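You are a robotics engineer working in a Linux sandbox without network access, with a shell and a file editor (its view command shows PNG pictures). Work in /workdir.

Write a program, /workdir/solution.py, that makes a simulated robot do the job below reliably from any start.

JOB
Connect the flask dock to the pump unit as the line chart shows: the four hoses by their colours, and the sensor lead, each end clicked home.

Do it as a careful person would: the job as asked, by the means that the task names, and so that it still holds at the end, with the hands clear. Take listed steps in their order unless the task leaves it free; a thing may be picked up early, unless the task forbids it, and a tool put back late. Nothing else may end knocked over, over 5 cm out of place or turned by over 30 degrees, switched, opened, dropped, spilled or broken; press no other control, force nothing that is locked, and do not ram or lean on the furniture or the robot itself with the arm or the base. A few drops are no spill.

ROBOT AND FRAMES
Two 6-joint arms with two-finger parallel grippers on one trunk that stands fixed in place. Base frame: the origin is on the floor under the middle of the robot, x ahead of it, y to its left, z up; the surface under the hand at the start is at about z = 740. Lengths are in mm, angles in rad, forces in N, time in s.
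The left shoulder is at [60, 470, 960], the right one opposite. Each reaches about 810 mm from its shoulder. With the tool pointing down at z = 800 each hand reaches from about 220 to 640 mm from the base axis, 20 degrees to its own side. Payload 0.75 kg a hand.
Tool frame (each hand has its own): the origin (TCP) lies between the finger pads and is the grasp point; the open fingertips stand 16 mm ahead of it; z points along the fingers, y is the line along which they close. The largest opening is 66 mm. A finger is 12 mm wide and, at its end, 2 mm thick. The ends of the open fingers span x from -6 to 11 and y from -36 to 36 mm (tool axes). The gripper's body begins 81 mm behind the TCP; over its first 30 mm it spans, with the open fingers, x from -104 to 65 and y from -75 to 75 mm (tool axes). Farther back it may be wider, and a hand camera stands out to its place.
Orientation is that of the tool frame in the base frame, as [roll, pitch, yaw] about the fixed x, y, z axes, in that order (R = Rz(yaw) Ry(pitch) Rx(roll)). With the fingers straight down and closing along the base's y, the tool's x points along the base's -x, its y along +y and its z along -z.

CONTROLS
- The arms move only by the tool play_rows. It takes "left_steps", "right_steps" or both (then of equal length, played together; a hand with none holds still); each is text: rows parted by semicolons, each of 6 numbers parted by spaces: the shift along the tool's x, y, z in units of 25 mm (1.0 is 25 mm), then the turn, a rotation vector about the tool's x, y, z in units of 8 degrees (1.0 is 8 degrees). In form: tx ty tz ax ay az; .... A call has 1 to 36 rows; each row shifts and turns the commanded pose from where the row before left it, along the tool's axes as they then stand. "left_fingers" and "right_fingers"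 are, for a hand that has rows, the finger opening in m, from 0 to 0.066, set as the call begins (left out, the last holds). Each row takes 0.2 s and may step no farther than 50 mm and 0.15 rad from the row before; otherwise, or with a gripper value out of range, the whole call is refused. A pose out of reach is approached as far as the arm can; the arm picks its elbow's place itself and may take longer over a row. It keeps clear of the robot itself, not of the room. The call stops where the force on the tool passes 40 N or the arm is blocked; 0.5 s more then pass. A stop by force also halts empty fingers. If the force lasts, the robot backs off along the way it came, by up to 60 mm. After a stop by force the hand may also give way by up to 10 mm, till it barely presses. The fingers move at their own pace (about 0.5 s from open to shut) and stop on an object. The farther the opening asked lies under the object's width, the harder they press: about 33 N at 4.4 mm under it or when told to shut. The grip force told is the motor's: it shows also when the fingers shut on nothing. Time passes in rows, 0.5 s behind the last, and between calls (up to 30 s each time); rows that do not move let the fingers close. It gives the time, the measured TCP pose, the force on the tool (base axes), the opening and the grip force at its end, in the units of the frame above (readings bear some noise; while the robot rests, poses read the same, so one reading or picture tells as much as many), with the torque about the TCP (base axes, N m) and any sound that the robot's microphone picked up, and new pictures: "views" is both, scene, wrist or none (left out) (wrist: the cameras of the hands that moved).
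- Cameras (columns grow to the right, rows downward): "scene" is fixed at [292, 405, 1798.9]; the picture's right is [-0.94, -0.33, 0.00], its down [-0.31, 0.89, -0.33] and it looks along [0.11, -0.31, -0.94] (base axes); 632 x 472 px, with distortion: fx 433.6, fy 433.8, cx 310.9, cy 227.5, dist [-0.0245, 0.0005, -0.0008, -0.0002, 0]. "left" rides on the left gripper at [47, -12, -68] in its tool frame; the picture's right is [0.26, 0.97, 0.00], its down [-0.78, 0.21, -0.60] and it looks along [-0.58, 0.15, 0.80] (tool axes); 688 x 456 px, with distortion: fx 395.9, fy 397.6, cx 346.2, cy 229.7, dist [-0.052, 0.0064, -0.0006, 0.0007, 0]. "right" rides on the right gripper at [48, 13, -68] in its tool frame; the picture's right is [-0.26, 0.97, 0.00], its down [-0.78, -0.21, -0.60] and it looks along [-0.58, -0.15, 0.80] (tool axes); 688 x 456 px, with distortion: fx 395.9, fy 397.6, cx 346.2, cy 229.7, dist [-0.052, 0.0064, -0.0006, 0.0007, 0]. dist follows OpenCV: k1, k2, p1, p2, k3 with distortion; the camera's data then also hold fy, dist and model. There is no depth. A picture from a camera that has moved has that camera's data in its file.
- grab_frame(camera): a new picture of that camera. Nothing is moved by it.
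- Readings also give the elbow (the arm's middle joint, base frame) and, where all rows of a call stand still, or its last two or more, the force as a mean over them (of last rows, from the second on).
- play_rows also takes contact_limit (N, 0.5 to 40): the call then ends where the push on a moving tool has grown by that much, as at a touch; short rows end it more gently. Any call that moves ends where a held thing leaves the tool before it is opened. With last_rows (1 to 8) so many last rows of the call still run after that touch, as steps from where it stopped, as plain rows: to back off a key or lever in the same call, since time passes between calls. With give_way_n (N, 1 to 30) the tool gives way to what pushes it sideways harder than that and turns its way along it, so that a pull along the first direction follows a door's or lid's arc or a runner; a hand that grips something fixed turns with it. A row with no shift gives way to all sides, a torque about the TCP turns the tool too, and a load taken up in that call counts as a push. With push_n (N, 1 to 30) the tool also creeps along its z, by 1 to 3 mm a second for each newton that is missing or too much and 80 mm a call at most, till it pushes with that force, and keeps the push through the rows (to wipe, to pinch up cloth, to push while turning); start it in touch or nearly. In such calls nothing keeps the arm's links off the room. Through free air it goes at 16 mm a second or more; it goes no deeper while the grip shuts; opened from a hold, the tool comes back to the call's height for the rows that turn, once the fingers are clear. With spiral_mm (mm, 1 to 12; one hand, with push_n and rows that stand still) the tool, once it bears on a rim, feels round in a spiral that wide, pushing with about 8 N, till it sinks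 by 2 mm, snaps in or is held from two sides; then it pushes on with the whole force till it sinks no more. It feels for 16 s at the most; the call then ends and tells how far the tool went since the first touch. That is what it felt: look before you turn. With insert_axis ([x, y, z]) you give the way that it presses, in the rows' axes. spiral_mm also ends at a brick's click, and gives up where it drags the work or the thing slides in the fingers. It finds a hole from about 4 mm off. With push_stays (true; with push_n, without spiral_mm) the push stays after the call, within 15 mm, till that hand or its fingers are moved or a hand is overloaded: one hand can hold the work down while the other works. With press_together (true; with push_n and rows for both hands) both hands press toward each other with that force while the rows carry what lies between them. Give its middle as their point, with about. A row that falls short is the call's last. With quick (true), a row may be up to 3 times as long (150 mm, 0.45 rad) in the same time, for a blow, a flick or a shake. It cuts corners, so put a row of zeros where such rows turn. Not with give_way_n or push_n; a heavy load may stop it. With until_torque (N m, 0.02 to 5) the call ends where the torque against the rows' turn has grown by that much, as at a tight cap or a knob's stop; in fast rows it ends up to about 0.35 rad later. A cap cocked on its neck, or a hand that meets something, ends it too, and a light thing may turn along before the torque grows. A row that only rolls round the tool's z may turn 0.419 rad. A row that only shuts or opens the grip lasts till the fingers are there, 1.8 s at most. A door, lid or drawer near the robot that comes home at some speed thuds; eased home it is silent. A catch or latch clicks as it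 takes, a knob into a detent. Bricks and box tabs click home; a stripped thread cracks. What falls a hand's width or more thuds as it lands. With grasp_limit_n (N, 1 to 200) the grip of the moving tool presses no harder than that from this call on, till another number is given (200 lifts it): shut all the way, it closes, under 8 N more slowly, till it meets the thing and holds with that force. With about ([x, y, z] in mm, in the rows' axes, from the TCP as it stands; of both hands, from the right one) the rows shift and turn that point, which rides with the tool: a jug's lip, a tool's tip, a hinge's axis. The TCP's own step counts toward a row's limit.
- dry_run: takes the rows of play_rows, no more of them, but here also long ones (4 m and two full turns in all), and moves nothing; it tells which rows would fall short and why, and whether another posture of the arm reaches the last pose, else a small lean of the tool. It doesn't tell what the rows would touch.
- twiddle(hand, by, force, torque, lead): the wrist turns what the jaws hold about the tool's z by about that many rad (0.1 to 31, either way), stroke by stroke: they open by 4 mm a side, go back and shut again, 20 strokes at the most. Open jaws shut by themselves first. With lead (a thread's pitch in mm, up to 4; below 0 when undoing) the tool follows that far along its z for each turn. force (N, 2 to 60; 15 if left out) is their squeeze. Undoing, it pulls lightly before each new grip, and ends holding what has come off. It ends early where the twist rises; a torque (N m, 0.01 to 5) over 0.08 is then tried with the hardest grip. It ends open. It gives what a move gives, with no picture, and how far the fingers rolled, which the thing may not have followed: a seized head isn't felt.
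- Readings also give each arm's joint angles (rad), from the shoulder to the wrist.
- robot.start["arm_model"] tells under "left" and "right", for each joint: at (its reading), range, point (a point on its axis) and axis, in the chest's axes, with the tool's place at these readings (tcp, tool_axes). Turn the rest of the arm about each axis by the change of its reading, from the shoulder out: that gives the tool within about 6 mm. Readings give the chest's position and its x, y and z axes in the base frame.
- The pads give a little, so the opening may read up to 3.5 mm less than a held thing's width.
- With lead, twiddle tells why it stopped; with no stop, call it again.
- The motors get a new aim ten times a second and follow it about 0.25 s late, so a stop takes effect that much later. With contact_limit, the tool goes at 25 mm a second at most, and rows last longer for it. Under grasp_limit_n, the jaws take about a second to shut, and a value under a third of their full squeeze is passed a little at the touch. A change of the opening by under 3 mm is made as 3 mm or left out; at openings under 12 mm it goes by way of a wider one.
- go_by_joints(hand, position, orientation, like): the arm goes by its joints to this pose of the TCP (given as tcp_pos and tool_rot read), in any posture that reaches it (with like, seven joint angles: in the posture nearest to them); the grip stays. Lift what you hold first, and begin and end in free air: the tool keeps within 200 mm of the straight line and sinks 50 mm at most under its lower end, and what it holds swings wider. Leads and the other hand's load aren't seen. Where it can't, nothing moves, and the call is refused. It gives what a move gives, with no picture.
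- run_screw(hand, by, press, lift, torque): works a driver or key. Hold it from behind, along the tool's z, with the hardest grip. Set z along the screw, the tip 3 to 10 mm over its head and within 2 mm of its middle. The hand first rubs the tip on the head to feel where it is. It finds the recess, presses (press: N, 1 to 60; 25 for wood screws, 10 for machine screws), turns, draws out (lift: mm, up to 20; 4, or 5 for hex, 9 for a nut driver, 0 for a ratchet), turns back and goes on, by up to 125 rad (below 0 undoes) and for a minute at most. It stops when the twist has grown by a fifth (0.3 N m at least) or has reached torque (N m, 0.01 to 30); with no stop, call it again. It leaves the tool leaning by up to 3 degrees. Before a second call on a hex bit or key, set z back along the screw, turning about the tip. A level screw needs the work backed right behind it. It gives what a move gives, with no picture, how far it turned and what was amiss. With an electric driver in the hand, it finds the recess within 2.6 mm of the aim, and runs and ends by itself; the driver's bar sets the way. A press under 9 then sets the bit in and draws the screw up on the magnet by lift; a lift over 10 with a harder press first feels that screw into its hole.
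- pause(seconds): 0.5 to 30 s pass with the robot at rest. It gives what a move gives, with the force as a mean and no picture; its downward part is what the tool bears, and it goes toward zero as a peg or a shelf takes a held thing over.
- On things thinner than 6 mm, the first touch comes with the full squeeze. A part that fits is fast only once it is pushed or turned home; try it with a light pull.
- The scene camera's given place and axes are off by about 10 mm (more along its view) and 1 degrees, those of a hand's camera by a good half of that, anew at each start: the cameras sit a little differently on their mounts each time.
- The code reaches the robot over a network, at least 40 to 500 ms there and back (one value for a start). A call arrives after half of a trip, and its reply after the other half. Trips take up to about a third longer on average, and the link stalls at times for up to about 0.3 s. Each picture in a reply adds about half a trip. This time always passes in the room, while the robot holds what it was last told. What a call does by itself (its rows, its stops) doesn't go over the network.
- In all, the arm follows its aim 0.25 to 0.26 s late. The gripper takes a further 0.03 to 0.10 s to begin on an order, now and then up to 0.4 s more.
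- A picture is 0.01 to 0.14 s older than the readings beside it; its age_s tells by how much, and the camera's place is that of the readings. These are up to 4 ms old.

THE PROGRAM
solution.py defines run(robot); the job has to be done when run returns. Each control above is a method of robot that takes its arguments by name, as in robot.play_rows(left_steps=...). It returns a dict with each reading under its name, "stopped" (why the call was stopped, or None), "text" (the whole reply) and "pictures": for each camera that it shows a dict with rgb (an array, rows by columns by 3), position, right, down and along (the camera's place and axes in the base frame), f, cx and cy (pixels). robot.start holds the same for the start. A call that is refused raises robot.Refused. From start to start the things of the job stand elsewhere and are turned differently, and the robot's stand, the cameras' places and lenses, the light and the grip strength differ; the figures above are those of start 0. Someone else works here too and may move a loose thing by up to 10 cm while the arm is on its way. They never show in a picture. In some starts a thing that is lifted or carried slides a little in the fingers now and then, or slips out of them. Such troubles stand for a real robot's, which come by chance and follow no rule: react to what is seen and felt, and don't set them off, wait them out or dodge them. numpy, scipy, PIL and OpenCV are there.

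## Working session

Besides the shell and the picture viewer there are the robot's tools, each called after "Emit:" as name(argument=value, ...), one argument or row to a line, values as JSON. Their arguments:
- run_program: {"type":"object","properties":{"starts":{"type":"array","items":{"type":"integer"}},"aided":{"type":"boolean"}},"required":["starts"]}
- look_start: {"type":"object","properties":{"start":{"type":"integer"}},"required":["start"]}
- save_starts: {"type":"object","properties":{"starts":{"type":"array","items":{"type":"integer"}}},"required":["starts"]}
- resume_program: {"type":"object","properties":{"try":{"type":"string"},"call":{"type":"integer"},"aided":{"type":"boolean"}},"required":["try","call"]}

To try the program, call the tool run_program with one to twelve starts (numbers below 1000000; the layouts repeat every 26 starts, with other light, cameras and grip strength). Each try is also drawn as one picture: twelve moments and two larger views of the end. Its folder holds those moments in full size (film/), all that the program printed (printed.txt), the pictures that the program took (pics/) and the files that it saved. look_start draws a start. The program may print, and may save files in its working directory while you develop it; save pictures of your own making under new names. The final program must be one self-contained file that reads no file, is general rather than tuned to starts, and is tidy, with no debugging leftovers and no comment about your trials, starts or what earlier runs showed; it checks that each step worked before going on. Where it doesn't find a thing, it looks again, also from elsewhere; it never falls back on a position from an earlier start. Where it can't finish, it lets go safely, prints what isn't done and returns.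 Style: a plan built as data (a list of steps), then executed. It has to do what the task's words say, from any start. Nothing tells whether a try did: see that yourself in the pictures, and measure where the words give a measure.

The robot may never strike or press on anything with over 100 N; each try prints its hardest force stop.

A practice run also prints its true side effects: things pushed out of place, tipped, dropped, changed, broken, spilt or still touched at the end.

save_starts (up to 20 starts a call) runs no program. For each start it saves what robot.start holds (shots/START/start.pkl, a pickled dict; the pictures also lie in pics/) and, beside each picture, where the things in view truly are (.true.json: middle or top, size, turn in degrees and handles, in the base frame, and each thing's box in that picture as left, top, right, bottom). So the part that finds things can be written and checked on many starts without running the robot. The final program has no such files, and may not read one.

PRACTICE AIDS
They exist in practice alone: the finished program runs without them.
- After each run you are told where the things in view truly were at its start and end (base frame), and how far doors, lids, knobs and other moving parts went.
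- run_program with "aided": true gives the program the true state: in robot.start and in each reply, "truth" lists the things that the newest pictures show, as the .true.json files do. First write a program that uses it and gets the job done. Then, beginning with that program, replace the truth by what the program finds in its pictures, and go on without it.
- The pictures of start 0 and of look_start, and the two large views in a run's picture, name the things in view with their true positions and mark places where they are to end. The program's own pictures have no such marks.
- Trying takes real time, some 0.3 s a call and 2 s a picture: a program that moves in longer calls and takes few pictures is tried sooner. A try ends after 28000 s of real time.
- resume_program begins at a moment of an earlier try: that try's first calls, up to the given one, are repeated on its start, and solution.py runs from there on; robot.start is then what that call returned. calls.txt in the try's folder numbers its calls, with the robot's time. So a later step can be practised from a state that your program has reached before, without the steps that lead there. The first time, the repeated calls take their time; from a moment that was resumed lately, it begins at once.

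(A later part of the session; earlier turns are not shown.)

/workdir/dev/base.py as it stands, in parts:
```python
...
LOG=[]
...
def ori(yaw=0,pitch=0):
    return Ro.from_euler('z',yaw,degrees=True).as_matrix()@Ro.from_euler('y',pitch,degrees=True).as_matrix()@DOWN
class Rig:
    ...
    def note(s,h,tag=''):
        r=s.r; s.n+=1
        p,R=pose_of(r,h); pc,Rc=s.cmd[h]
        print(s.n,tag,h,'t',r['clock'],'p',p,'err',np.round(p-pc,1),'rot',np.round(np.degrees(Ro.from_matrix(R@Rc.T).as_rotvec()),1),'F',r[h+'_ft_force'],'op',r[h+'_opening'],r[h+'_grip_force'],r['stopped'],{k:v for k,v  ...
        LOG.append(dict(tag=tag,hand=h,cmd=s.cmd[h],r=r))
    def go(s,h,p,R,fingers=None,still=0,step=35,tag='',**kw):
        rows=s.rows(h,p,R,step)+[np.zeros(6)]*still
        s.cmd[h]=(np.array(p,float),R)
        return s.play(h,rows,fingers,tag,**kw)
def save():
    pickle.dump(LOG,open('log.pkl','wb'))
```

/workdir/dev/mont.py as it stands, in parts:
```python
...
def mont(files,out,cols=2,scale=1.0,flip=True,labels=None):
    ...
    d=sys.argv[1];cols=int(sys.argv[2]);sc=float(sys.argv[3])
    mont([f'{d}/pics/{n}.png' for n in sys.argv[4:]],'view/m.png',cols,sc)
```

Emit:
run_program(
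  starts=[1,2],
)

```text
start 1: the program ran to its end; ended at 296 s after 245 calls; force stops 0; side effects: none; picture: runs/005_start1/film.png
truly, at the start (base frame, mm): red hose middle [439.0, 114.0, 743.0]; hose coupling middle [401.0, 408.0, 748.0], turned 6.0 degrees; hose coupling middle [479.0, -180.0, 748.0], turned 4.0 degrees; green hose middle [296.0, 80.0, 743.0]; hose coupling middle [349.0, 372.0, 748.0], turned 177.0 degrees; hose coupling middle [238.0, -211.0, 748.0], turned -46.0 degrees; blue hose middle [448.0, 17.0, 745.0]; hose coupling middle [476.0, 312.0, 748.0], turned 177.0 degrees; hose coupling middle [430.0, -278.0, 748.0], turned -1.0 degrees; yellow hose middle [297.0, -40.0, 745.0]; hose coupling middle [301.0, 256.0, 748.0], turned 178.0 degrees; hose coupling middle [300.0, -337.0, 748.0], turned 0.0 degrees; sensor lead middle [460.0, -118.0, 744.0]; sensor plug middle [460.0, -352.0, 747.0], turned -180.0 degrees
truly, at the end (base frame, mm): red hose middle [439.0, 114.0, 743.0]; hose coupling middle [401.0, 408.0, 748.0], turned 6.0 degrees; hose coupling middle [479.0, -180.0, 748.0], turned 4.0 degrees; green hose middle [296.0, 80.0, 743.0]; hose coupling middle [349.0, 372.0, 748.0], turned 177.0 degrees; hose coupling middle [238.0, -211.0, 748.0], turned -46.0 degrees; blue hose middle [448.0, 17.0, 745.0]; hose coupling middle [476.0, 312.0, 748.0], turned 177.0 degrees; hose coupling middle [430.0, -278.0, 748.0], turned -1.0 degrees; yellow hose middle [297.0, -40.0, 745.0]; hose coupling middle [301.0, 256.0, 748.0], turned 178.0 degrees; hose coupling middle [300.0, -337.0, 748.0], turned 0.0 degrees; sensor lead middle [460.0, -118.0, 744.0]; sensor plug middle [460.0, -352.0, 747.0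], turned -180.0 degrees; line chart middle [772.0, -113.0, 918.0], turned -89.0 degrees
] rot [-0.7  0.6  0.1] F [-1.7, -1.4, -2.4] op 65.9 0.0 None {"right joints allow a turn about the tool's z of": [1.92, -4.014]}
233 rnd right t 278.2 p [ 442.9 -144.2  833. ] err [ -2.4  -0.9 -13.5] rot [-1.3  1.3 -0.1] F [5.1, 5.4, -2.5] op 65.9 0.0 None {"right joints allow a turn about the tool's z of": [1.92, -4.014]}
234 pause right t 281.0 p [ 442.9 -144.3  833. ] err [ -2.4  -1.  -13.5] rot [-1.3  1.3 -0.1] F [4.3, 5.5, -1.6] op 65.9 0.0 None {'left_mean force': [3.93, -1.65, -0.25], 'right_mean force': [4.52, 5.32, -1.96]}
235 rnd right t 282.2 p [ 437.1 -143.1  830.9] err [2.8 0.9 1.8] rot [ 0.4 -0.4 -0.1] F [1.9, 0.0, 0.7] op 65.9 0.1 None {"right joints allow a turn about the tool's z of": [1.92, -4.189]}
236 rnd right t 283.6 p [ 437.7 -102.4  843.1] err [-0.5 -1.6  2.3] rot [ 0.3 -0.3 -0.1] F [-5.1, -5.9, 0.1] op 65.9 0.0 None {"right joints allow a turn about the tool's z of": [1.92, -4.014]}
237 rnd right t 285.1 p [ 415.9 -140.2  860.4] err [ -2.2   0.2 -12.8] rot [-1.   1.4 -0.4] F [4.2, 6.1, -0.7] op 65.9 0.0 None {"right joints allow a turn about the tool's z of": [1.92, -4.014]}
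238 rnd right t 286.2 p [ 421.5 -128.8  845.6] err [-0.1 -3.1  3.6] rot [-0.1  0.2 -0.4] F [-3.3, -5.2, 1.7] op 65.9 0.0 None {"right joints allow a turn about the tool's z of": [1.92, -4.014]}
239 rnd right t 287.7 p [ 419.5 -100.8  859.2] err [ 0.4 -2.1  3.1] rot [ 0.2  0.1 -0.3] F [-3.1, -4.8, 0.8] op 65.9 0.0 None {"right joints allow a turn about the tool's z of": [1.745, -4.189]}
240 pause right t 290.5 p [ 419.6 -100.4  859.6] err [ 0.5 -1.7  3.5] rot [ 0.2  0.1 -0.3] F [-3.1, -5.0, 1.5] op 65.9 0.0 None {'left_mean force': [3.92, -1.67, -0.16], 'right_mean force': [-3.49, -5.4, 0.37]}
241 rnd right t 291.9 p [ 436.  -141.1  844.2] err [ -2.3  -0.7 -12.4] rot [-1.2  1.2 -0.3] F [4.1, 5.1, -1.4] op 65.9 0.0 None {"right joints allow a turn about the tool's z of": [1.92, -4.189]}
242 rnd right t 293.4 p [ 454.1 -105.6  873.1] err [-1.3  0.1  2.3] rot [ 0.3 -0.3  0.1] F [-5.4, -4.7, -0.3] op 65.9 0.1 None {"right joints allow a turn about the tool's z of": [2.094, -3.84]}
243 rnd right t 294.8 p [ 420.8 -145.1  815.7] err [ -2.4  -1.3 -12.6] rot [-1.1  1.3  0.1] F [4.1, 5.7, -2.3] op 65.9 0.0 None {"right joints allow a turn about the tool's z of": [2.094, -4.014]}
244 rnd right t 296.1 p [ 462.3 -128.7  865.2] err [-0.  -1.2  2.4] rot [ 0.3 -0.   0.1] F [-4.5, -4.7, -0.7] op 65.9 0.0 None {"right joints allow a turn about the tool's z of": [1.92, -4.189]}

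start 2: the program ran to its end; ended at 286 s after 245 calls; force stops 0; side effects: none; picture: runs/005_start2/film.png
truly, at the start (base frame, mm): red hose middle [476.0, 67.0, 743.0]; hose coupling middle [466.0, 364.0, 748.0], turned 1.0 degrees; hose coupling middle [485.0, -230.0, 748.0], turned -1.0 degrees; green hose middle [315.0, 208.0, 743.0]; hose coupling middle [344.0, 501.0, 748.0], turned -174.0 degrees; hose coupling middle [274.0, -82.0, 748.0], turned -178.0 degrees; blue hose middle [406.0, 182.0, 745.0]; hose coupling middle [450.0, 476.0, 748.0], turned -9.0 degrees; hose coupling middle [327.0, -102.0, 749.0], turned 169.0 degrees; yellow hose middle [349.0, 16.0, 746.0]; hose coupling middle [242.0, 289.0, 749.0], turned 13.0 degrees; hose coupling middle [392.0, -275.0, 750.0], turned -128.0 degrees; sensor lead middle [452.0, -12.0, 744.0]; sensor plug middle [447.0, -242.0, 747.0], turned -178.0 degrees; line chart middle [768.0, 60.0, 918.0], turned -91.0 degrees
truly, at the end (base frame, mm): red hose middle [476.0, 67.0, 743.0]; hose coupling middle [466.0, 364.0, 748.0], turned 1.0 degrees; hose coupling middle [485.0, -230.0, 748.0], turned -1.0 degrees; green hose middle [315.0, 208.0, 743.0]; hose coupling middle [344.0, 501.0, 748.0], turned -174.0 degrees; hose coupling middle [274.0, -82.0, 748.0], turned -178.0 degrees; blue hose middle [406.0, 182.0, 745.0]; hose coupling middle [450.0, 476.0, 748.0], turned -9.0 degrees; hose coupling middle [327.0, -102.0, 749.0], turned 169.0 degrees; yellow hose middle [349.0, 16.0, 746.0]; hose coupling middle [242.0, 289.0, 749.0], turned 13.0 degrees; hose coupling middle [392.0, -275.0, 750.0], turned -128.0 degrees; sensor lead middle [452.0, -12.0, 744.0];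 sensor plug middle [447.0, -242.0, 747.0], turned -178.0 degrees; line chart middle [768.0, 60.0, 918.0], turned -91.0 degrees
] rot [ 0.   0.4 -0. ] F [-1.4, -1.0, -1.9] op 66.0 0.0 None {"right joints allow a turn about the tool's z of": [1.92, -4.014]}
233 rnd right t 268.2 p [ 443.  -144.3  835. ] err [ -2.3  -1.  -11.5] rot [-0.7  1.  -0.2] F [4.8, 5.7, -2.0] op 66.0 0.1 None {"right joints allow a turn about the tool's z of": [1.92, -4.014]}
234 pause right t 271.0 p [ 443.  -144.4  835. ] err [ -2.3  -1.1 -11.5] rot [-0.7  1.  -0.2] F [6.1, 5.5, -1.2] op 66.0 0.1 None {'left_mean force': [4.35, -1.85, 0.37], 'right_mean force': [4.48, 5.15, -1.95]}
235 rnd right t 272.2 p [ 436.8 -143.8  832.5] err [2.5 0.2 3.4] rot [ 0.7 -0.4  0.1] F [0.0, -0.2, 0.9] op 66.0 0.1 None {"right joints allow a turn about the tool's z of": [1.92, -4.189]}
236 rnd right t 273.5 p [ 438.6 -101.7  846.2] err [ 0.4 -0.9  5.4] rot [ 0.5 -0.5 -0.2] F [-4.1, -5.1, 0.6] op 66.0 0.0 None {"right joints allow a turn about the tool's z of": [1.92, -4.014]}
237 rnd right t 274.9 p [ 416.8 -140.5  862.9] err [ -1.3  -0.1 -10.3] rot [-0.8  0.9 -0.5] F [3.9, 6.2, -3.0] op 66.0 0.1 None {"right joints allow a turn about the tool's z of": [1.92, -4.014]}
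238 rnd right t 276.1 p [ 422.1 -128.2  848.2] err [ 0.5 -2.5  6.2] rot [ 0.4 -0.2 -0.3] F [-3.4, -4.4, 1.2] op 66.0 0.0 None {"right joints allow a turn about the tool's z of": [1.92, -4.014]}
239 rnd right t 277.4 p [ 419.2 -100.5  861.9] err [ 0.1 -1.8  5.8] rot [ 0.6 -0.2 -0.3] F [-3.6, -5.4, 0.4] op 66.0 0.0 None {"right joints allow a turn about the tool's z of": [1.745, -4.189]}
240 pause right t 280.2 p [ 419.4 -100.1  862. ] err [ 0.3 -1.4  5.9] rot [ 0.6 -0.2 -0.3] F [-2.9, -4.5, -0.4] op 66.0 0.0 None {'left_mean force': [4.14, -1.52, 0.48], 'right_mean force': [-3.23, -5.22, 0.33]}
241 rnd right t 281.6 p [ 435.8 -140.4  845.8] err [ -2.5  -0.  -10.8] rot [-0.7  0.9 -0.5] F [4.7, 5.8, -1.6] op 66.0 0.1 None {"right joints allow a turn about the tool's z of": [1.92, -4.189]}
242 rnd right t 282.9 p [ 453.8 -106.5  875.9] err [-1.6 -0.8  5.1] rot [ 0.9 -0.5 -0.1] F [-4.6, -4.9, -0.7] op 66.0 0.0 None {"right joints allow a turn about the tool's z of": [2.094, -3.84]}
243 rnd right t 284.4 p [ 421.4 -145.1  818.1] err [ -1.8  -1.3 -10.2] rot [-0.7  1.1 -0.2] F [4.1, 5.2, -2.9] op 66.0 0.0 None {"right joints allow a turn about the tool's z of": [2.094, -4.014]}
244 rnd right t 285.7 p [ 461.5 -128.8  868.3] err [-0.8 -1.3  5.5] rot [ 0.6 -0.  -0.1] F [-4.9, -4.5, 0.5] op 66.0 0.1 None {"right joints allow a turn about the tool's z of": [1.92, -4.189]}
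```

```bash
cd /workdir; head -c 1200 runs/005_start1/printed.txt; echo; cat > dev/kin.py <<'E'
import numpy as np, pickle
from scipy.spatial.transform import Rotation as Ro
J6=[0,1,3,4,5,6]
class Kin:
    def __init__(s,start,h):
        m=start['arm_model'][h]
        s.at=np.array(m['at'])[J6]; s.pt=np.array(m['point'])[J6]+np.array(start['chest position']); s.ax=np.array(m['axis'])[J6]
        s.ax/=np.linalg.norm(s.ax,axis=1)[:,None]
        s.tcp=np.array(m['tcp'])+np.array(start['chest position']); s.R=Ro.from_matrix(np.array(m['tool_axes']).T).as_matrix()
    def fk(s,q):
        R=np.eye(3);t=np.zeros(3);A=[];P=[]
        for a,p,d in zip(s.ax,s.pt,q-s.at):
            A.append(R@a);P.append(R@p+t)
            r=Ro.from_rotvec(a*d).as_matrix()
            t=R@(p-r@p)+t;R=R@r
        p=R@s.tcp+t;A=np.array(A);P=np.array(P)
        return p,R@s.R,np.vstack([np.cross(A,p-P).T,A.T])
    def ik(s,p,R,q):
        q=q.copy()
        for i in range(20):
            p0,R0,J=s.fk(q)
            e=np.r_[p-p0,Ro.from_matrix(R@R0.T).as_rotvec()]
            q+=np.linalg.solve(J,e)
            if np.abs(e).max()<1e-6:break
        return q
def pose_of(r,h):
    return np.array(r[h+'_tcp_pos'],float), Ro.from_euler('xyz',r[h+'_tool_rot']).as_matrix()
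E
cat > dev/sysid.py <<'E'
import sys; sys.path.insert(0,'dev')
from kin import *
import matplotlib; matplotlib.use('Agg'); import matplotlib.pyplot as plt
np.set_printoptions(precision=2,suppress=True,linewidth=200)
fig,axs=plt.subplots(6,4,figsize=(20,13))
col=0
for run in ('005_start1','005_start2'):
    L=pickle.load(open(f'runs/{run}/log.pkl','rb'))
    for h in ('left','right'):
        K=Kin(L[0]['r'],h); E=[];D=[];T=[];Q=[];fe=[]
        for l in L[1:]:
            if l['hand']!=h or l['tag']=='away':continue
            r=l['r'];qr=np.array(r[h+'_joint angles'])[J6]
            p,R=pose_of(r,h); fe.append(K.fk(qr)[0]-p)
            q=K.ik(p,R,qr);qc=K.ik(*l['cmd'],qr)
            J=K.fk(q)[2]
            tau=J.T@np.r_[np.array(r[h+'_ft_force'])/1000,r[h+'_moment']]
            E.append(q-qc);Q.append(q);T.append(tau)
        E=np.array(E);Q=np.array(Q);T=np.array(T)
        print(run,h,'fk err',np.mean(fe,0),np.std(fe,0))
        print(' K',np.array([np.polyfit(E[:,j],T[:,j],1) for j in range(6)]).T)
        dq=np.diff(Q,axis=0)
        for j in range(6):
            axs[j,col].plot(dq[:84,j]*1e3,E[1:85,j]*1e3,'b.');axs[j,col].plot(dq[84:,j]*1e3,E[85:,j]*1e3,'r.');axs[j,col].set_xlim(-40,40);axs[j,col].grid()
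        col+=1
plt.tight_layout();plt.savefig('view/m.png',dpi=80)
E
python3 dev/sysid.py
```

```text
{'stopped': None, 'text': 'left hand would fall short: row 2 (row 2: joint 2 at its end (1 is at the shoulder); short by 528.0 mm and 0.0 rad; no clear posture reaches the last pose from here)', 'left hand would fall short': 'row 2 (row 2: joint 2 at its end (1 is at the shoulder); short by 528.0 mm and 0.0 rad; no clear posture reaches the last pose from here)', 'pictures': {}}
1 away right t 2.6 p [ 300.6 -397.8  998.7] err [ 0.6  2.2 -1.3] rot [0.  0.7 0.1] F [5.1, 1.4, 0.1] op 65.9 0.1 None {"right joints allow a turn about the tool's z of": [2.793, -3.316]}
2 c left t 5.5 p [440.2 195.5 857.4] err [ 0.2 -4.5  7.4] rot [-0.7 -0.3 -0.2] F [1.4, -0.7, 2.5] op 65.9 0.1 None {'left_mean force': [0.62, -0.72, 1.92], 'right_mean force': [4.24, 1.84, 1.47], "left joints allow a turn about the tool's z of": [4.014, -2.094]}
3 stair2 left t 6.6 p [440.2 195.5 857.4] err [ 0.2 -4.5  4.4] rot [-0.8 -0.3 -0.1] F [-0.8, -0.4, 0.4] op 65.9 0.0 None {"left joints allow a turn about the tool's z of": [4.014, -2.094]}
4 stair2 left t 7.7 p [440.1 196.9 857. ] err [ 0.1 -3.1  1. ] rot [-0.5 -0.1 -0.1] F [-1.1, -0.5, -0.7] op 65.9 0.0 None {"left joints allow a turn about the tool's z of": [4.014Traceback (most recent call last):
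  File "/workdir/dev/sysid.py", line 3, in <module>
    import matplotlib; matplotlib.use('Agg'); import matplotlib.pyplot as plt
    ^^^^^^^^^^^^^^^^^
ModuleNotFoundError: No module named 'matplotlib'
```

```bash
cd /workdir; cat > dev/plot.py <<'E'
import cv2,numpy as np
def panel(series,w=420,h=170,xlim=None,ylim=None,title='',line=False):
    im=np.full((h,w,3),255,np.uint8)
    X=np.concatenate([s[0] for s in series]);Y=np.concatenate([s[1] for s in series])
    x0,x1=xlim or (X.min(),X.max());y0,y1=ylim or (Y.min(),Y.max())
    dy=(y1-y0)*.05+1e-9;y0-=dy;y1+=dy
    f=lambda x,y:(int((np.clip(x,x0,x1)-x0)/(x1-x0+1e-9)*(w-10)+5),int(h-(y-y0)/(y1-y0)*h))
    cv2.line(im,f(x0,0),f(x1,0),(200,200,200));cv2.line(im,f(0,y0),f(0,y1),(200,200,200))
    cols=[(255,0,0),(0,0,255),(0,150,0),(0,0,0),(200,0,200),(0,150,200)]
    for s,c in zip(series,cols):
        pts=[f(x,y) for x,y in zip(*s)]
        for p in pts: cv2.circle(im,p,2,c,-1)
        if line: cv2.polylines(im,[np.array(pts)],False,c)
    cv2.putText(im,f'{title} x[{x0:.3g},{x1:.3g}] y[{y0:.3g},{y1:.3g}]',(3,12),0,0.42,(0,0,0),1)
    cv2.rectangle(im,(0,0),(w-1,h-1),(0,0,0))
    return im
def grid(ps,cols,out='view/m.png'):
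    while len(ps)%cols: ps.append(np.full_like(ps[0],255))
    cv2.imwrite(out,np.vstack([np.hstack(ps[k:k+cols]) for k in range(0,len(ps),cols)]))
E
python3 - <<'E'
s=open('dev/sysid.py').read()
s=s.replace("import matplotlib; matplotlib.use('Agg'); import matplotlib.pyplot as plt","from plot import *").replace("fig,axs=plt.subplots(6,4,figsize=(20,13))","P={}")
s=s.replace("axs[j,col].plot(dq[:84,j]*1e3,E[1:85,j]*1e3,'b.');axs[j,col].plot(dq[84:,j]*1e3,E[85:,j]*1e3,'r.');axs[j,col].set_xlim(-40,40);axs[j,col].grid()","P[j,col]=panel([(dq[:84,j]*1e3,E[1:85,j]*1e3),(dq[84:,j]*1e3,E[85:,j]*1e3)],xlim=(-40,40),title=f'j{j}')")
s=s.replace("plt.tight_layout();plt.savefig('view/m.png',dpi=80)","grid([P[k] for k in sorted(P)],4)")
open('dev/sysid.py','w').write(s)
E
python3 dev/sysid.py
```

```text
005_start1 left fk err [ 0.02 -0.03  0.12] [0.25 0.24 0.37]
 K [[ 47.5   20.98 154.58 -13.5  -51.58  -1.57]
 [  0.04   0.13   0.15   0.16  -0.03  -0.  ]]
005_start1 right fk err [0.08 0.01 0.12] [0.28 0.32 0.33]
 K [[ 61.65  14.47 169.58  -8.65 -93.     0.24]
 [  0.03   0.09   0.55   0.05   0.39   0.  ]]
005_start2 left fk err [-0.12 -0.07  0.08] [0.3  0.32 0.35]
 K [[ 41.12  19.1  162.61  -7.66 -68.7   -1.92]
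 [  0.03   0.04   0.43   0.06   0.06   0.  ]]
005_start2 right fk err [-0.06  0.03  0.07] [0.28 0.3  0.41]
 K [[ 58.96  13.89 171.12 -15.57 -75.94  -0.29]
 [  0.09   0.23  -0.49   0.07  -0.2    0.  ]]
```

View /workdir/view/m.png

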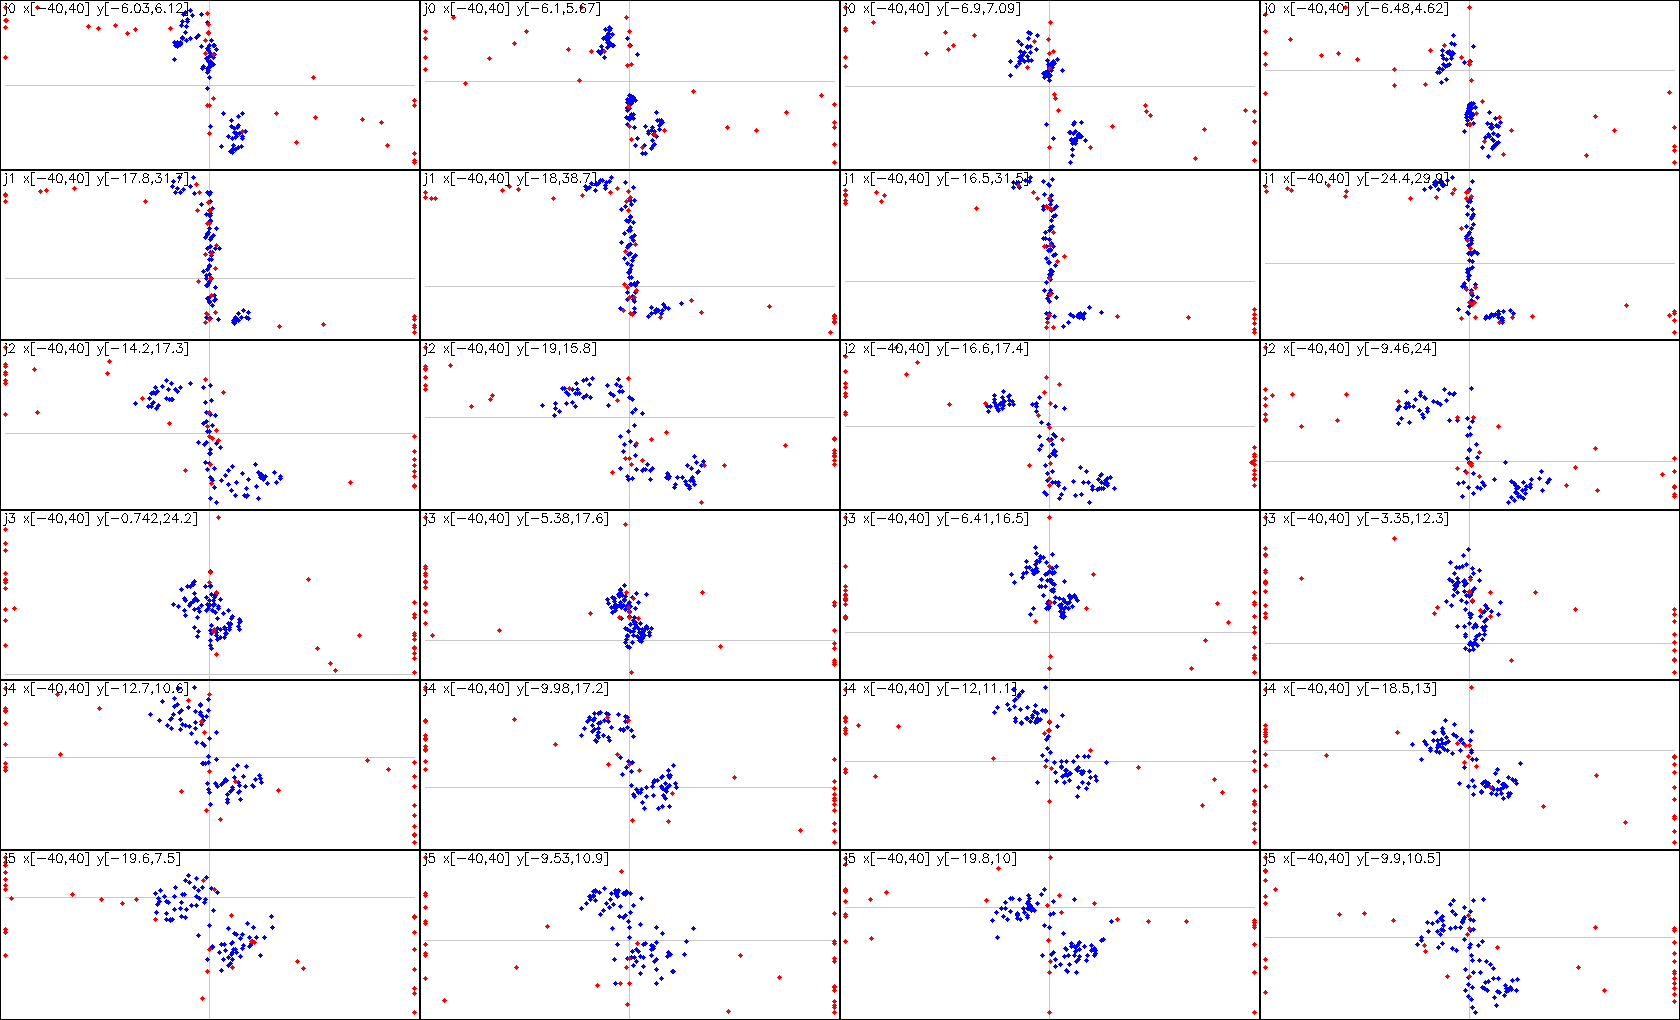

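```bash
cd /workdir; python3 - <<'E'
import cv2,numpy as np
im=cv2.imread('runs/004_start0/pics/004_left.png')[::-1,::-1]
a=cv2.resize(im[0:260,160:600],None,fx=2.2,fy=2.2,interpolation=cv2.INTER_CUBIC)
im=cv2.imread('runs/004_start0/pics/017_right.png')[::-1,::-1]
b=cv2.resize(im[0:260,110:550],None,fx=2.2,fy=2.2,interpolation=cv2.INTER_CUBIC)
im=cv2.imread('shots/5/pics/000_scene.png')
c=cv2.resize(im[0:190,200:440],(968,766),interpolation=cv2.INTER_CUBIC)
im=cv2.imread('shots/17/pics/000_scene.png')
d=cv2.resize(im[20:210,260:500],(968,766),interpolation=cv2.INTER_CUBIC)
g=lambda x:(255*(x/255.)**0.6).astype(np.uint8)
cv2.imwrite('view/m.png',np.vstack([np.hstack([a,b]),np.hstack([g(c),g(d)])[:600]]))
E
```

```text
(no output)
```

View /workdir/view/m.png

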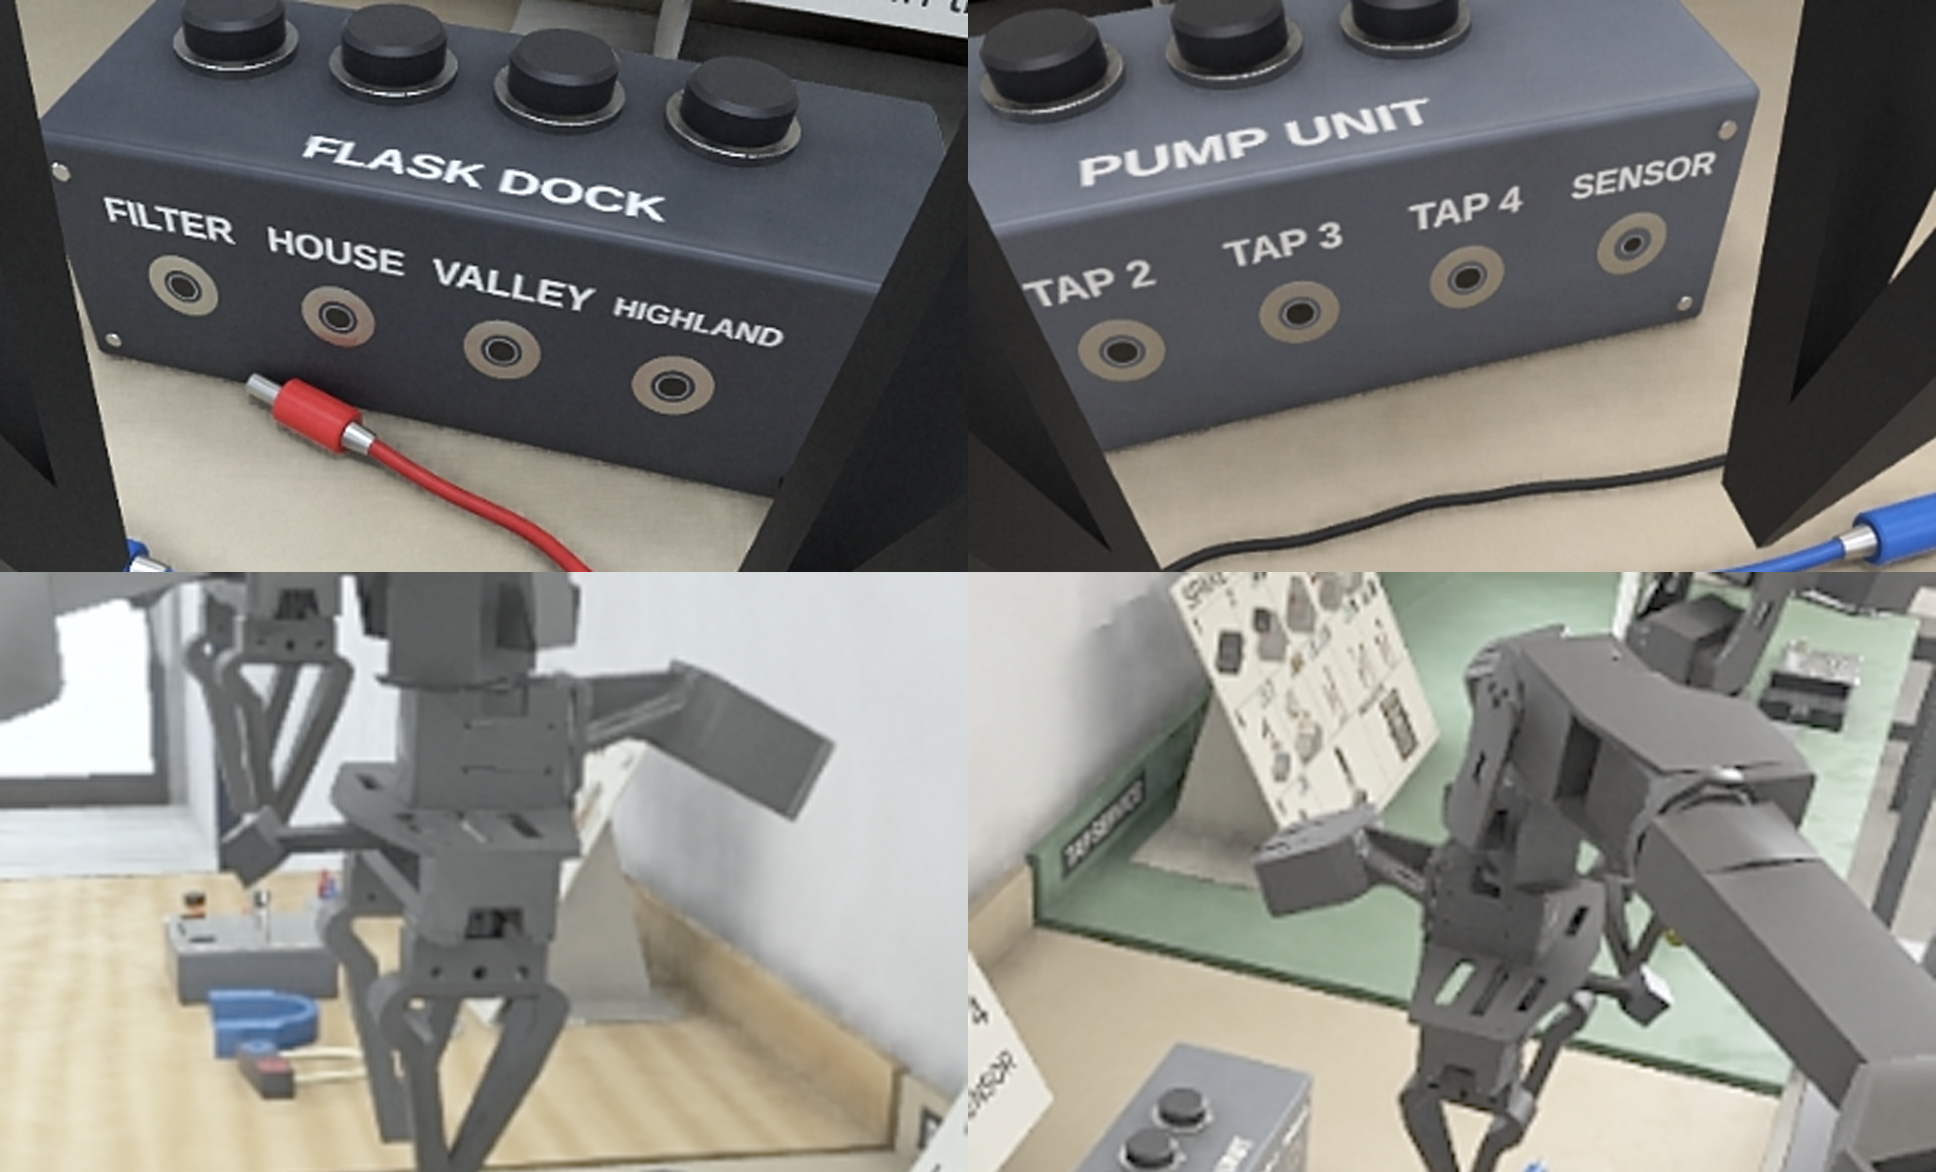

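```bash
cd /workdir; python3 - <<'E'
s=open('dev/base.py').read()
s=s.replace("        print(s.n,tag","        if VERB: print(s.n,tag").replace("LOG=[]","LOG=[];VERB=False")
open('dev/base.py','w').write(s)
E
cat dev/base.py > solution.py; cat >> solution.py <<'E'
def run(robot):
    g=Rig(robot)
    LOG.append(dict(tag='start',hand='left',cmd=g.cmd['left'],r=robot.start))
    T=robot.start['truth']
    T=T['things'] if isinstance(T,dict) else T
    lead=[t for t in T if t['name']=='sensor lead'][0]
    ax,ay,_=max(lead['corners'],key=lambda c:c[1])
    g.go('right',[330,-400,1050],ori(0),tag='away')
    for h,sg,yc in (('left',1,ay+110),('right',-1,ay-200)):
        g.go(h,[330,sg*330,1000],ori(0,25),tag='top',views='wrist')
        g.go(h,[350,sg*330,900],ori(sg*90,0),tag='side',views='wrist')
        g.go(h,[380,sg*330,830],ori(sg*90,-20),tag='sidelow',views='wrist')
        g.go(h,[ax-190,yc,950],ori(0,0),tag='far',views='wrist')
        g.go(h,[ax-190,yc,870],ori(0,-20),tag='mid',views='wrist')
        g.go(h,[ax-110,yc+20,820],ori(0,-20),tag='near',views='wrist')
        g.go(h,[ax-110,yc-30,830],ori(0,-20),tag='near',views='wrist')
        g.go(h,[330,sg*400,1050],ori(0),tag='away')
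    for l in LOG:
        for p in l['r'].get('pictures',{}).values(): p['rgb']=cv2.imencode('.png',p['rgb'])[1]
    save()
E
```

```text
(no output)
```

Emit:
run_program(
  starts=[0,1,2,3,4,5,6,7],
  aided=true,
)

```text
start 0: the program ran to its end; ended at 37 s after 17 calls; force stops 0; side effects: none; picture: runs/006_start0/film.png
truly, at the start (base frame, mm): red hose middle [445.0, -16.0, 745.0]; hose coupling middle [548.0, 263.0, 748.0], turned 162.0 degrees; hose coupling middle [358.0, -299.0, 748.0], turned -13.0 degrees; green hose middle [344.0, 193.0, 745.0]; hose coupling middle [382.0, 486.0, 748.0], turned -9.0 degrees; blue hose middle [463.0, 14.0, 743.0]; hose coupling middle [472.0, 311.0, 748.0], turned 179.0 degrees; hose coupling middle [450.0, -283.0, 748.0], turned -178.0 degrees; yellow hose middle [305.0, 0.0, 743.0]; hose coupling middle [273.0, 293.0, 748.0], turned -170.0 degrees; hose coupling middle [340.0, -292.0, 748.0], turned -1.0 degrees; sensor lead middle [504.0, -68.0, 743.0]; sensor plug middle [503.0, -301.0, 747.0], turned -174.0 degrees
truly, at the end (base frame, mm): red hose middle [445.0, -16.0, 745.0]; hose coupling middle [548.0, 263.0, 748.0], turned 162.0 degrees; hose coupling middle [358.0, -299.0, 748.0], turned -13.0 degrees; green hose middle [344.0, 193.0, 745.0]; hose coupling middle [261.0, -89.0, 749.0], turned -164.0 degrees; blue hose middle [463.0, 14.0, 743.0]; hose coupling middle [472.0, 311.0, 748.0], turned 179.0 degrees; hose coupling middle [450.0, -283.0, 748.0], turned -178.0 degrees; yellow hose middle [305.0, 0.0, 743.0]; hose coupling middle [273.0, 293.0, 748.0], turned -170.0 degrees; hose coupling middle [340.0, -292.0, 748.0], turned -1.0 degrees; sensor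 lead middle [504.0, -68.0, 743.0]; sensor plug middle [503.0, -301.0, 747.0], turned -174.0 degrees

start 1: the program ran to its end; ended at 39 s after 17 calls; force stops 0; side effects: none; picture: runs/006_start1/film.png
truly, at the start (base frame, mm): red hose middle [439.0, 114.0, 743.0]; hose coupling middle [401.0, 408.0, 748.0], turned 6.0 degrees; hose coupling middle [479.0, -180.0, 748.0], turned 4.0 degrees; green hose middle [296.0, 80.0, 743.0]; hose coupling middle [349.0, 372.0, 748.0], turned 177.0 degrees; hose coupling middle [238.0, -211.0, 748.0], turned -46.0 degrees; blue hose middle [448.0, 17.0, 745.0]; hose coupling middle [476.0, 312.0, 748.0], turned 177.0 degrees; hose coupling middle [430.0, -278.0, 748.0], turned -1.0 degrees; yellow hose middle [297.0, -40.0, 745.0]; hose coupling middle [301.0, 256.0, 748.0], turned 178.0 degrees; hose coupling middle [300.0, -337.0, 748.0], turned 0.0 degrees; sensor lead middle [460.0, -118.0, 744.0]; sensor plug middle [460.0, -352.0, 747.0], turned -180.0 degrees
truly, at the end (base frame, mm): red hose middle [439.0, 114.0, 743.0]; hose coupling middle [401.0, 408.0, 748.0], turned 6.0 degrees; hose coupling middle [479.0, -180.0, 748.0], turned 4.0 degrees; green hose middle [296.0, 80.0, 743.0]; hose coupling middle [349.0, 372.0, 748.0], turned 177.0 degrees; hose coupling middle [238.0, -211.0, 748.0], turned -46.0 degrees; blue hose middle [448.0, 17.0, 745.0]; hose coupling middle [476.0, 312.0, 748.0], turned 177.0 degrees; hose coupling middle [430.0, -278.0, 748.0], turned -1.0 degrees; yellow hose middle [297.0, -40.0, 745.0]; hose coupling middle [301.0, 256.0, 748.0], turned 178.0 degrees; hose coupling middle [300.0, -337.0, 748.0], turned 0.0 degrees; sensor lead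 middle [460.0, -118.0, 744.0]; sensor plug middle [460.0, -352.0, 747.0], turned -180.0 degrees

start 2: the program ran to its end; ended at 38 s after 17 calls; force stops 0; side effects: none; picture: runs/006_start2/film.png
truly, at the start (base frame, mm): red hose middle [476.0, 67.0, 743.0]; hose coupling middle [466.0, 364.0, 748.0], turned 1.0 degrees; hose coupling middle [485.0, -230.0, 748.0], turned -1.0 degrees; green hose middle [315.0, 208.0, 743.0]; hose coupling middle [344.0, 501.0, 748.0], turned -174.0 degrees; hose coupling middle [274.0, -82.0, 748.0], turned -178.0 degrees; blue hose middle [406.0, 182.0, 745.0]; hose coupling middle [450.0, 476.0, 748.0], turned -9.0 degrees; hose coupling middle [327.0, -102.0, 749.0], turned 169.0 degrees; yellow hose middle [349.0, 16.0, 746.0]; hose coupling middle [242.0, 289.0, 749.0], turned 13.0 degrees; hose coupling middle [392.0, -275.0, 750.0], turned -128.0 degrees; sensor lead middle [452.0, -12.0, 744.0]; sensor plug middle [447.0, -242.0, 747.0], turned -178.0 degrees; line chart middle [768.0, 60.0, 918.0], turned -91.0 degrees
truly, at the end (base frame, mm): red hose middle [476.0, 67.0, 743.0]; hose coupling middle [466.0, 364.0, 748.0], turned 1.0 degrees; hose coupling middle [485.0, -230.0, 748.0], turned -1.0 degrees; green hose middle [315.0, 208.0, 743.0]; hose coupling middle [274.0, -82.0, 748.0], turned -178.0 degrees; blue hose middle [406.0, 182.0, 745.0]; hose coupling middle [450.0, 476.0, 748.0], turned -9.0 degrees; hose coupling middle [327.0, -102.0, 749.0], turned 169.0 degrees; yellow hose middle [349.0, 16.0, 746.0]; hose coupling middle [242.0, 289.0, 749.0], turned 13.0 degrees; hose coupling middle [392.0, -275.0, 750.0], turned -128.0 degrees; sensor lead middle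 [452.0, -12.0, 744.0]; sensor plug middle [447.0, -242.0, 747.0], turned -178.0 degrees

start 3: the program ran to its end; ended at 33 s after 17 calls; force stops 0; side effects: none; picture: runs/006_start3/film.png
truly, at the start (base frame, mm): red hose middle [304.0, 16.0, 743.0]; hose coupling middle [332.0, 311.0, 748.0], turned -6.0 degrees; hose coupling middle [277.0, -280.0, 748.0], turned -8.0 degrees; green hose middle [274.0, 233.0, 743.0]; hose coupling middle [283.0, 529.0, 748.0], turned -179.0 degrees; hose coupling middle [265.0, -64.0, 748.0], turned -14.0 degrees; blue hose middle [439.0, 180.0, 745.0]; hose coupling middle [353.0, 463.0, 748.0], turned -158.0 degrees; hose coupling middle [484.0, -113.0, 748.0], turned 3.0 degrees; yellow hose middle [394.0, 149.0, 745.0]; hose coupling middle [429.0, 444.0, 748.0], turned -16.0 degrees; hose coupling middle [377.0, -147.0, 748.0], turned 179.0 degrees; sensor lead middle [413.0, 14.0, 746.0]; sensor plug middle [438.0, -156.0, 747.0], turned -179.0 degrees
truly, at the end (base frame, mm): red hose middle [304.0, 16.0, 743.0]; hose coupling middle [332.0, 311.0, 748.0], turned -6.0 degrees; hose coupling middle [277.0, -280.0, 748.0], turned -8.0 degrees; green hose middle [274.0, 233.0, 743.0]; hose coupling middle [283.0, 529.0, 748.0], turned -179.0 degrees; hose coupling middle [265.0, -64.0, 748.0], turned -14.0 degrees; blue hose middle [439.0, 180.0, 745.0]; hose coupling middle [353.0, 463.0, 748.0], turned -158.0 degrees; hose coupling middle [484.0, -113.0, 748.0], turned 3.0 degrees; yellow hose middle [394.0, 149.0, 745.0]; hose coupling middle [429.0, 444.0, 748.0], turned -16.0 degrees; hose coupling middle [377.0, -147.0, 748.0], turned 179.0 degrees; sensor lead middle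 [413.0, 14.0, 746.0]; sensor plug middle [438.0, -156.0, 747.0], turned -179.0 degrees

start 4: the program ran to its end; ended at 38 s after 17 calls; force stops 0; side effects: none; picture: runs/006_start4/film.png
truly, at the start (base frame, mm): red hose middle [445.0, 213.0, 743.0]; hose coupling middle [464.0, 510.0, 748.0], turned -4.0 degrees; hose coupling middle [430.0, -84.0, 748.0], turned -3.0 degrees; green hose middle [306.0, 0.0, 743.0]; hose coupling middle [268.0, 295.0, 748.0], turned -170.0 degrees; hose coupling middle [344.0, -294.0, 748.0], turned -5.0 degrees; blue hose middle [360.0, 119.0, 743.0]; hose coupling middle [342.0, 416.0, 748.0], turned -175.0 degrees; hose coupling middle [378.0, -177.0, 748.0], turned -164.0 degrees; yellow hose middle [414.0, 121.0, 744.0]; hose coupling middle [412.0, 418.0, 748.0], turned -178.0 degrees; hose coupling middle [417.0, -177.0, 749.0], turned -47.0 degrees; sensor lead middle [471.0, -5.0, 745.0]; sensor plug middle [437.0, -156.0, 747.0], turned -1.0 degrees; line chart middle [775.0, 88.0, 918.0], turned -91.0 degrees
truly, at the end (base frame, mm): red hose middle [445.0, 213.0, 743.0]; hose coupling middle [464.0, 510.0, 748.0], turned -4.0 degrees; hose coupling middle [430.0, -84.0, 748.0], turned -3.0 degrees; green hose middle [306.0, 0.0, 743.0]; hose coupling middle [268.0, 295.0, 748.0], turned -170.0 degrees; hose coupling middle [344.0, -294.0, 748.0], turned -5.0 degrees; blue hose middle [360.0, 119.0, 743.0]; hose coupling middle [342.0, 416.0, 748.0], turned -175.0 degrees; hose coupling middle [378.0, -177.0, 748.0], turned -164.0 degrees; yellow hose middle [414.0, 121.0, 744.0]; hose coupling middle [412.0, 418.0, 748.0], turned -178.0 degrees; hose coupling middle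 [417.0, -177.0, 749.0], turned -47.0 degrees; sensor lead middle [471.0, -5.0, 745.0]; sensor plug middle [437.0, -156.0, 747.0], turned -1.0 degrees; hot tag middle [490.0, -700.0, 765.0], turned -96.0 degrees

start 5: the program ran to its end; ended at 39 s after 17 calls; force stops 0; side effects: none; picture: runs/006_start5/film.png
truly, at the start (base frame, mm): red hose middle [446.0, 258.0, 747.0]; hose coupling middle [438.0, 551.0, 748.0], turned 3.0 degrees; hose coupling middle [372.0, -17.0, 749.0], turned -164.0 degrees; green hose middle [242.0, 200.0, 743.0]; hose coupling middle [225.0, 497.0, 748.0], turned -174.0 degrees; hose coupling middle [259.0, -96.0, 748.0], turned -9.0 degrees; blue hose middle [406.0, 235.0, 745.0]; hose coupling middle [369.0, 528.0, 748.0], turned 178.0 degrees; hose coupling middle [483.0, -50.0, 748.0], turned 12.0 degrees; yellow hose middle [417.0, 40.0, 744.0]; hose coupling middle [463.0, 328.0, 749.0], turned 173.0 degrees; hose coupling middle [415.0, -256.0, 748.0], turned -2.0 degrees; sensor lead middle [450.0, 18.0, 745.0]; sensor plug middle [469.0, -215.0, 747.0], turned -176.0 degrees
truly, at the end (base frame, mm): red hose middle [446.0, 258.0, 747.0]; hose coupling middle [438.0, 551.0, 748.0], turned 3.0 degrees; hose coupling middle [372.0, -17.0, 749.0], turned -164.0 degrees; green hose middle [242.0, 200.0, 743.0]; hose coupling middle [225.0, 497.0, 748.0], turned -174.0 degrees; hose coupling middle [259.0, -96.0, 748.0], turned -9.0 degrees; blue hose middle [406.0, 235.0, 745.0]; hose coupling middle [369.0, 528.0, 748.0], turned 178.0 degrees; hose coupling middle [483.0, -50.0, 748.0], turned 12.0 degrees; yellow hose middle [417.0, 40.0, 744.0]; hose coupling middle [463.0, 328.0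, 749.0], turned 173.0 degrees; hose coupling middle [415.0, -256.0, 748.0], turned -2.0 degrees; sensor lead middle [450.0, 18.0, 745.0]; sensor plug middle [469.0, -215.0, 747.0], turned -176.0 degrees

start 6: the program ran to its end; ended at 33 s after 17 calls; force stops 0; side effects: none; picture: runs/006_start6/film.png
truly, at the start (base frame, mm): red hose middle [372.0, 128.0, 743.0]; hose coupling middle [369.0, 424.0, 748.0], turned -5.0 degrees; hose coupling middle [391.0, -168.0, 748.0], turned 1.0 degrees; green hose middle [247.0, 191.0, 743.0]; hose coupling middle [229.0, 487.0, 748.0], turned -174.0 degrees; hose coupling middle [265.0, -106.0, 748.0], turned -9.0 degrees; blue hose middle [455.0, 222.0, 743.0]; hose coupling middle [421.0, 518.0, 748.0], turned -172.0 degrees; hose coupling middle [489.0, -73.0, 748.0], turned -161.0 degrees; yellow hose middle [338.0, 282.0, 743.0]; hose coupling middle [349.0, 578.0, 748.0], turned -179.0 degrees; hose coupling middle [328.0, -15.0, 748.0], turned -4.0 degrees; sensor lead middle [448.0, 78.0, 744.0]; sensor plug middle [487.0, -147.0, 747.0], turned 180.0 degrees
truly, at the end (base frame, mm): red hose middle [372.0, 128.0, 743.0]; hose coupling middle [369.0, 424.0, 748.0], turned -5.0 degrees; hose coupling middle [391.0, -168.0, 748.0], turned 1.0 degrees; green hose middle [247.0, 191.0, 743.0]; hose coupling middle [265.0, -106.0, 748.0], turned -9.0 degrees; blue hose middle [455.0, 222.0, 743.0]; hose coupling middle [421.0, 518.0, 748.0], turned -172.0 degrees; hose coupling middle [489.0, -73.0, 748.0], turned -161.0 degrees; yellow hose middle [338.0, 282.0, 743.0]; hose coupling middle [349.0, 578.0, 748.0], turned -179.0 degrees; hose coupling middle [328.0, -15.0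, 748.0], turned -4.0 degrees; sensor lead middle [448.0, 78.0, 744.0]; sensor plug middle [487.0, -147.0, 747.0], turned 180.0 degrees; hot tag middle [490.0, -600.0, 765.0], turned -96.0 degrees

start 7: the program ran to its end; ended at 39 s after 17 calls; force stops 0; side effects: none; picture: runs/006_start7/film.png
truly, at the start (base frame, mm): red hose middle [395.0, -46.0, 743.0]; hose coupling middle [420.0, 250.0, 748.0], turned -4.0 degrees; hose coupling middle [342.0, -338.0, 748.0], turned -13.0 degrees; green hose middle [242.0, -15.0, 743.0]; hose coupling middle [223.0, 281.0, 748.0], turned -174.0 degrees; hose coupling middle [261.0, -312.0, 748.0], turned -8.0 degrees; blue hose middle [442.0, 61.0, 743.0]; hose coupling middle [471.0, 357.0, 748.0], turned 176.0 degrees; hose coupling middle [412.0, -234.0, 748.0], turned -171.0 degrees; yellow hose middle [286.0, 77.0, 743.0]; hose coupling middle [302.0, 374.0, 748.0], turned -180.0 degrees; hose coupling middle [272.0, -219.0, 748.0], turned -4.0 degrees; sensor lead middle [449.0, -74.0, 743.0]; sensor plug middle [427.0, -306.0, 747.0], turned -178.0 degrees
truly, at the end (base frame, mm): red hose middle [395.0, -46.0, 743.0]; hose coupling middle [420.0, 250.0, 748.0], turned -4.0 degrees; hose coupling middle [342.0, -338.0, 748.0], turned -13.0 degrees; green hose middle [242.0, -15.0, 743.0]; hose coupling middle [223.0, 281.0, 748.0], turned -174.0 degrees; hose coupling middle [261.0, -312.0, 748.0], turned -8.0 degrees; blue hose middle [442.0, 61.0, 743.0]; hose coupling middle [471.0, 357.0, 748.0], turned 176.0 degrees; hose coupling middle [412.0, -234.0, 748.0], turned -171.0 degrees; yellow hose middle [286.0, 77.0, 743.0]; hose coupling middle [302.0, 374.0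, 748.0], turned -180.0 degrees; hose coupling middle [272.0, -219.0, 748.0], turned -4.0 degrees; sensor lead middle [449.0, -74.0, 743.0]; sensor plug middle [427.0, -306.0, 747.0], turned -178.0 degrees
```

```bash
ls /workdir/runs
```

```text
002_start1
004_start0
005_start1
005_start2
006_start0
006_start1
006_start2
006_start3
006_start4
006_start5
006_start6
006_start7
```

```bash
cd /workdir; cat > dev/data.py <<'E'
import pickle,cv2,numpy as np
def load(run):
    L=pickle.load(open(f'runs/{run}/log.pkl','rb'))
    for l in L:
        for p in l['r'].get('pictures',{}).values():
            if p['rgb'].ndim<3: p['rgb']=cv2.imdecode(p['rgb'],1)
    return L
E
python3 - <<'E'
import sys; sys.path.insert(0,'dev')
from data import *; from mont import mont
L=load('006_start1')
ls=[l for l in L[1:] if l['r']['pictures']]
ls=[ls[i] for i in (0,1,2,3,4,5,7,11,12)]
mont([l['r']['pictures'][l['hand']]['rgb'][...,::-1] for l in ls],'view/m.png',3,0.9,labels=[l['tag'] for l in ls])
E
```

```text
(no output)
```

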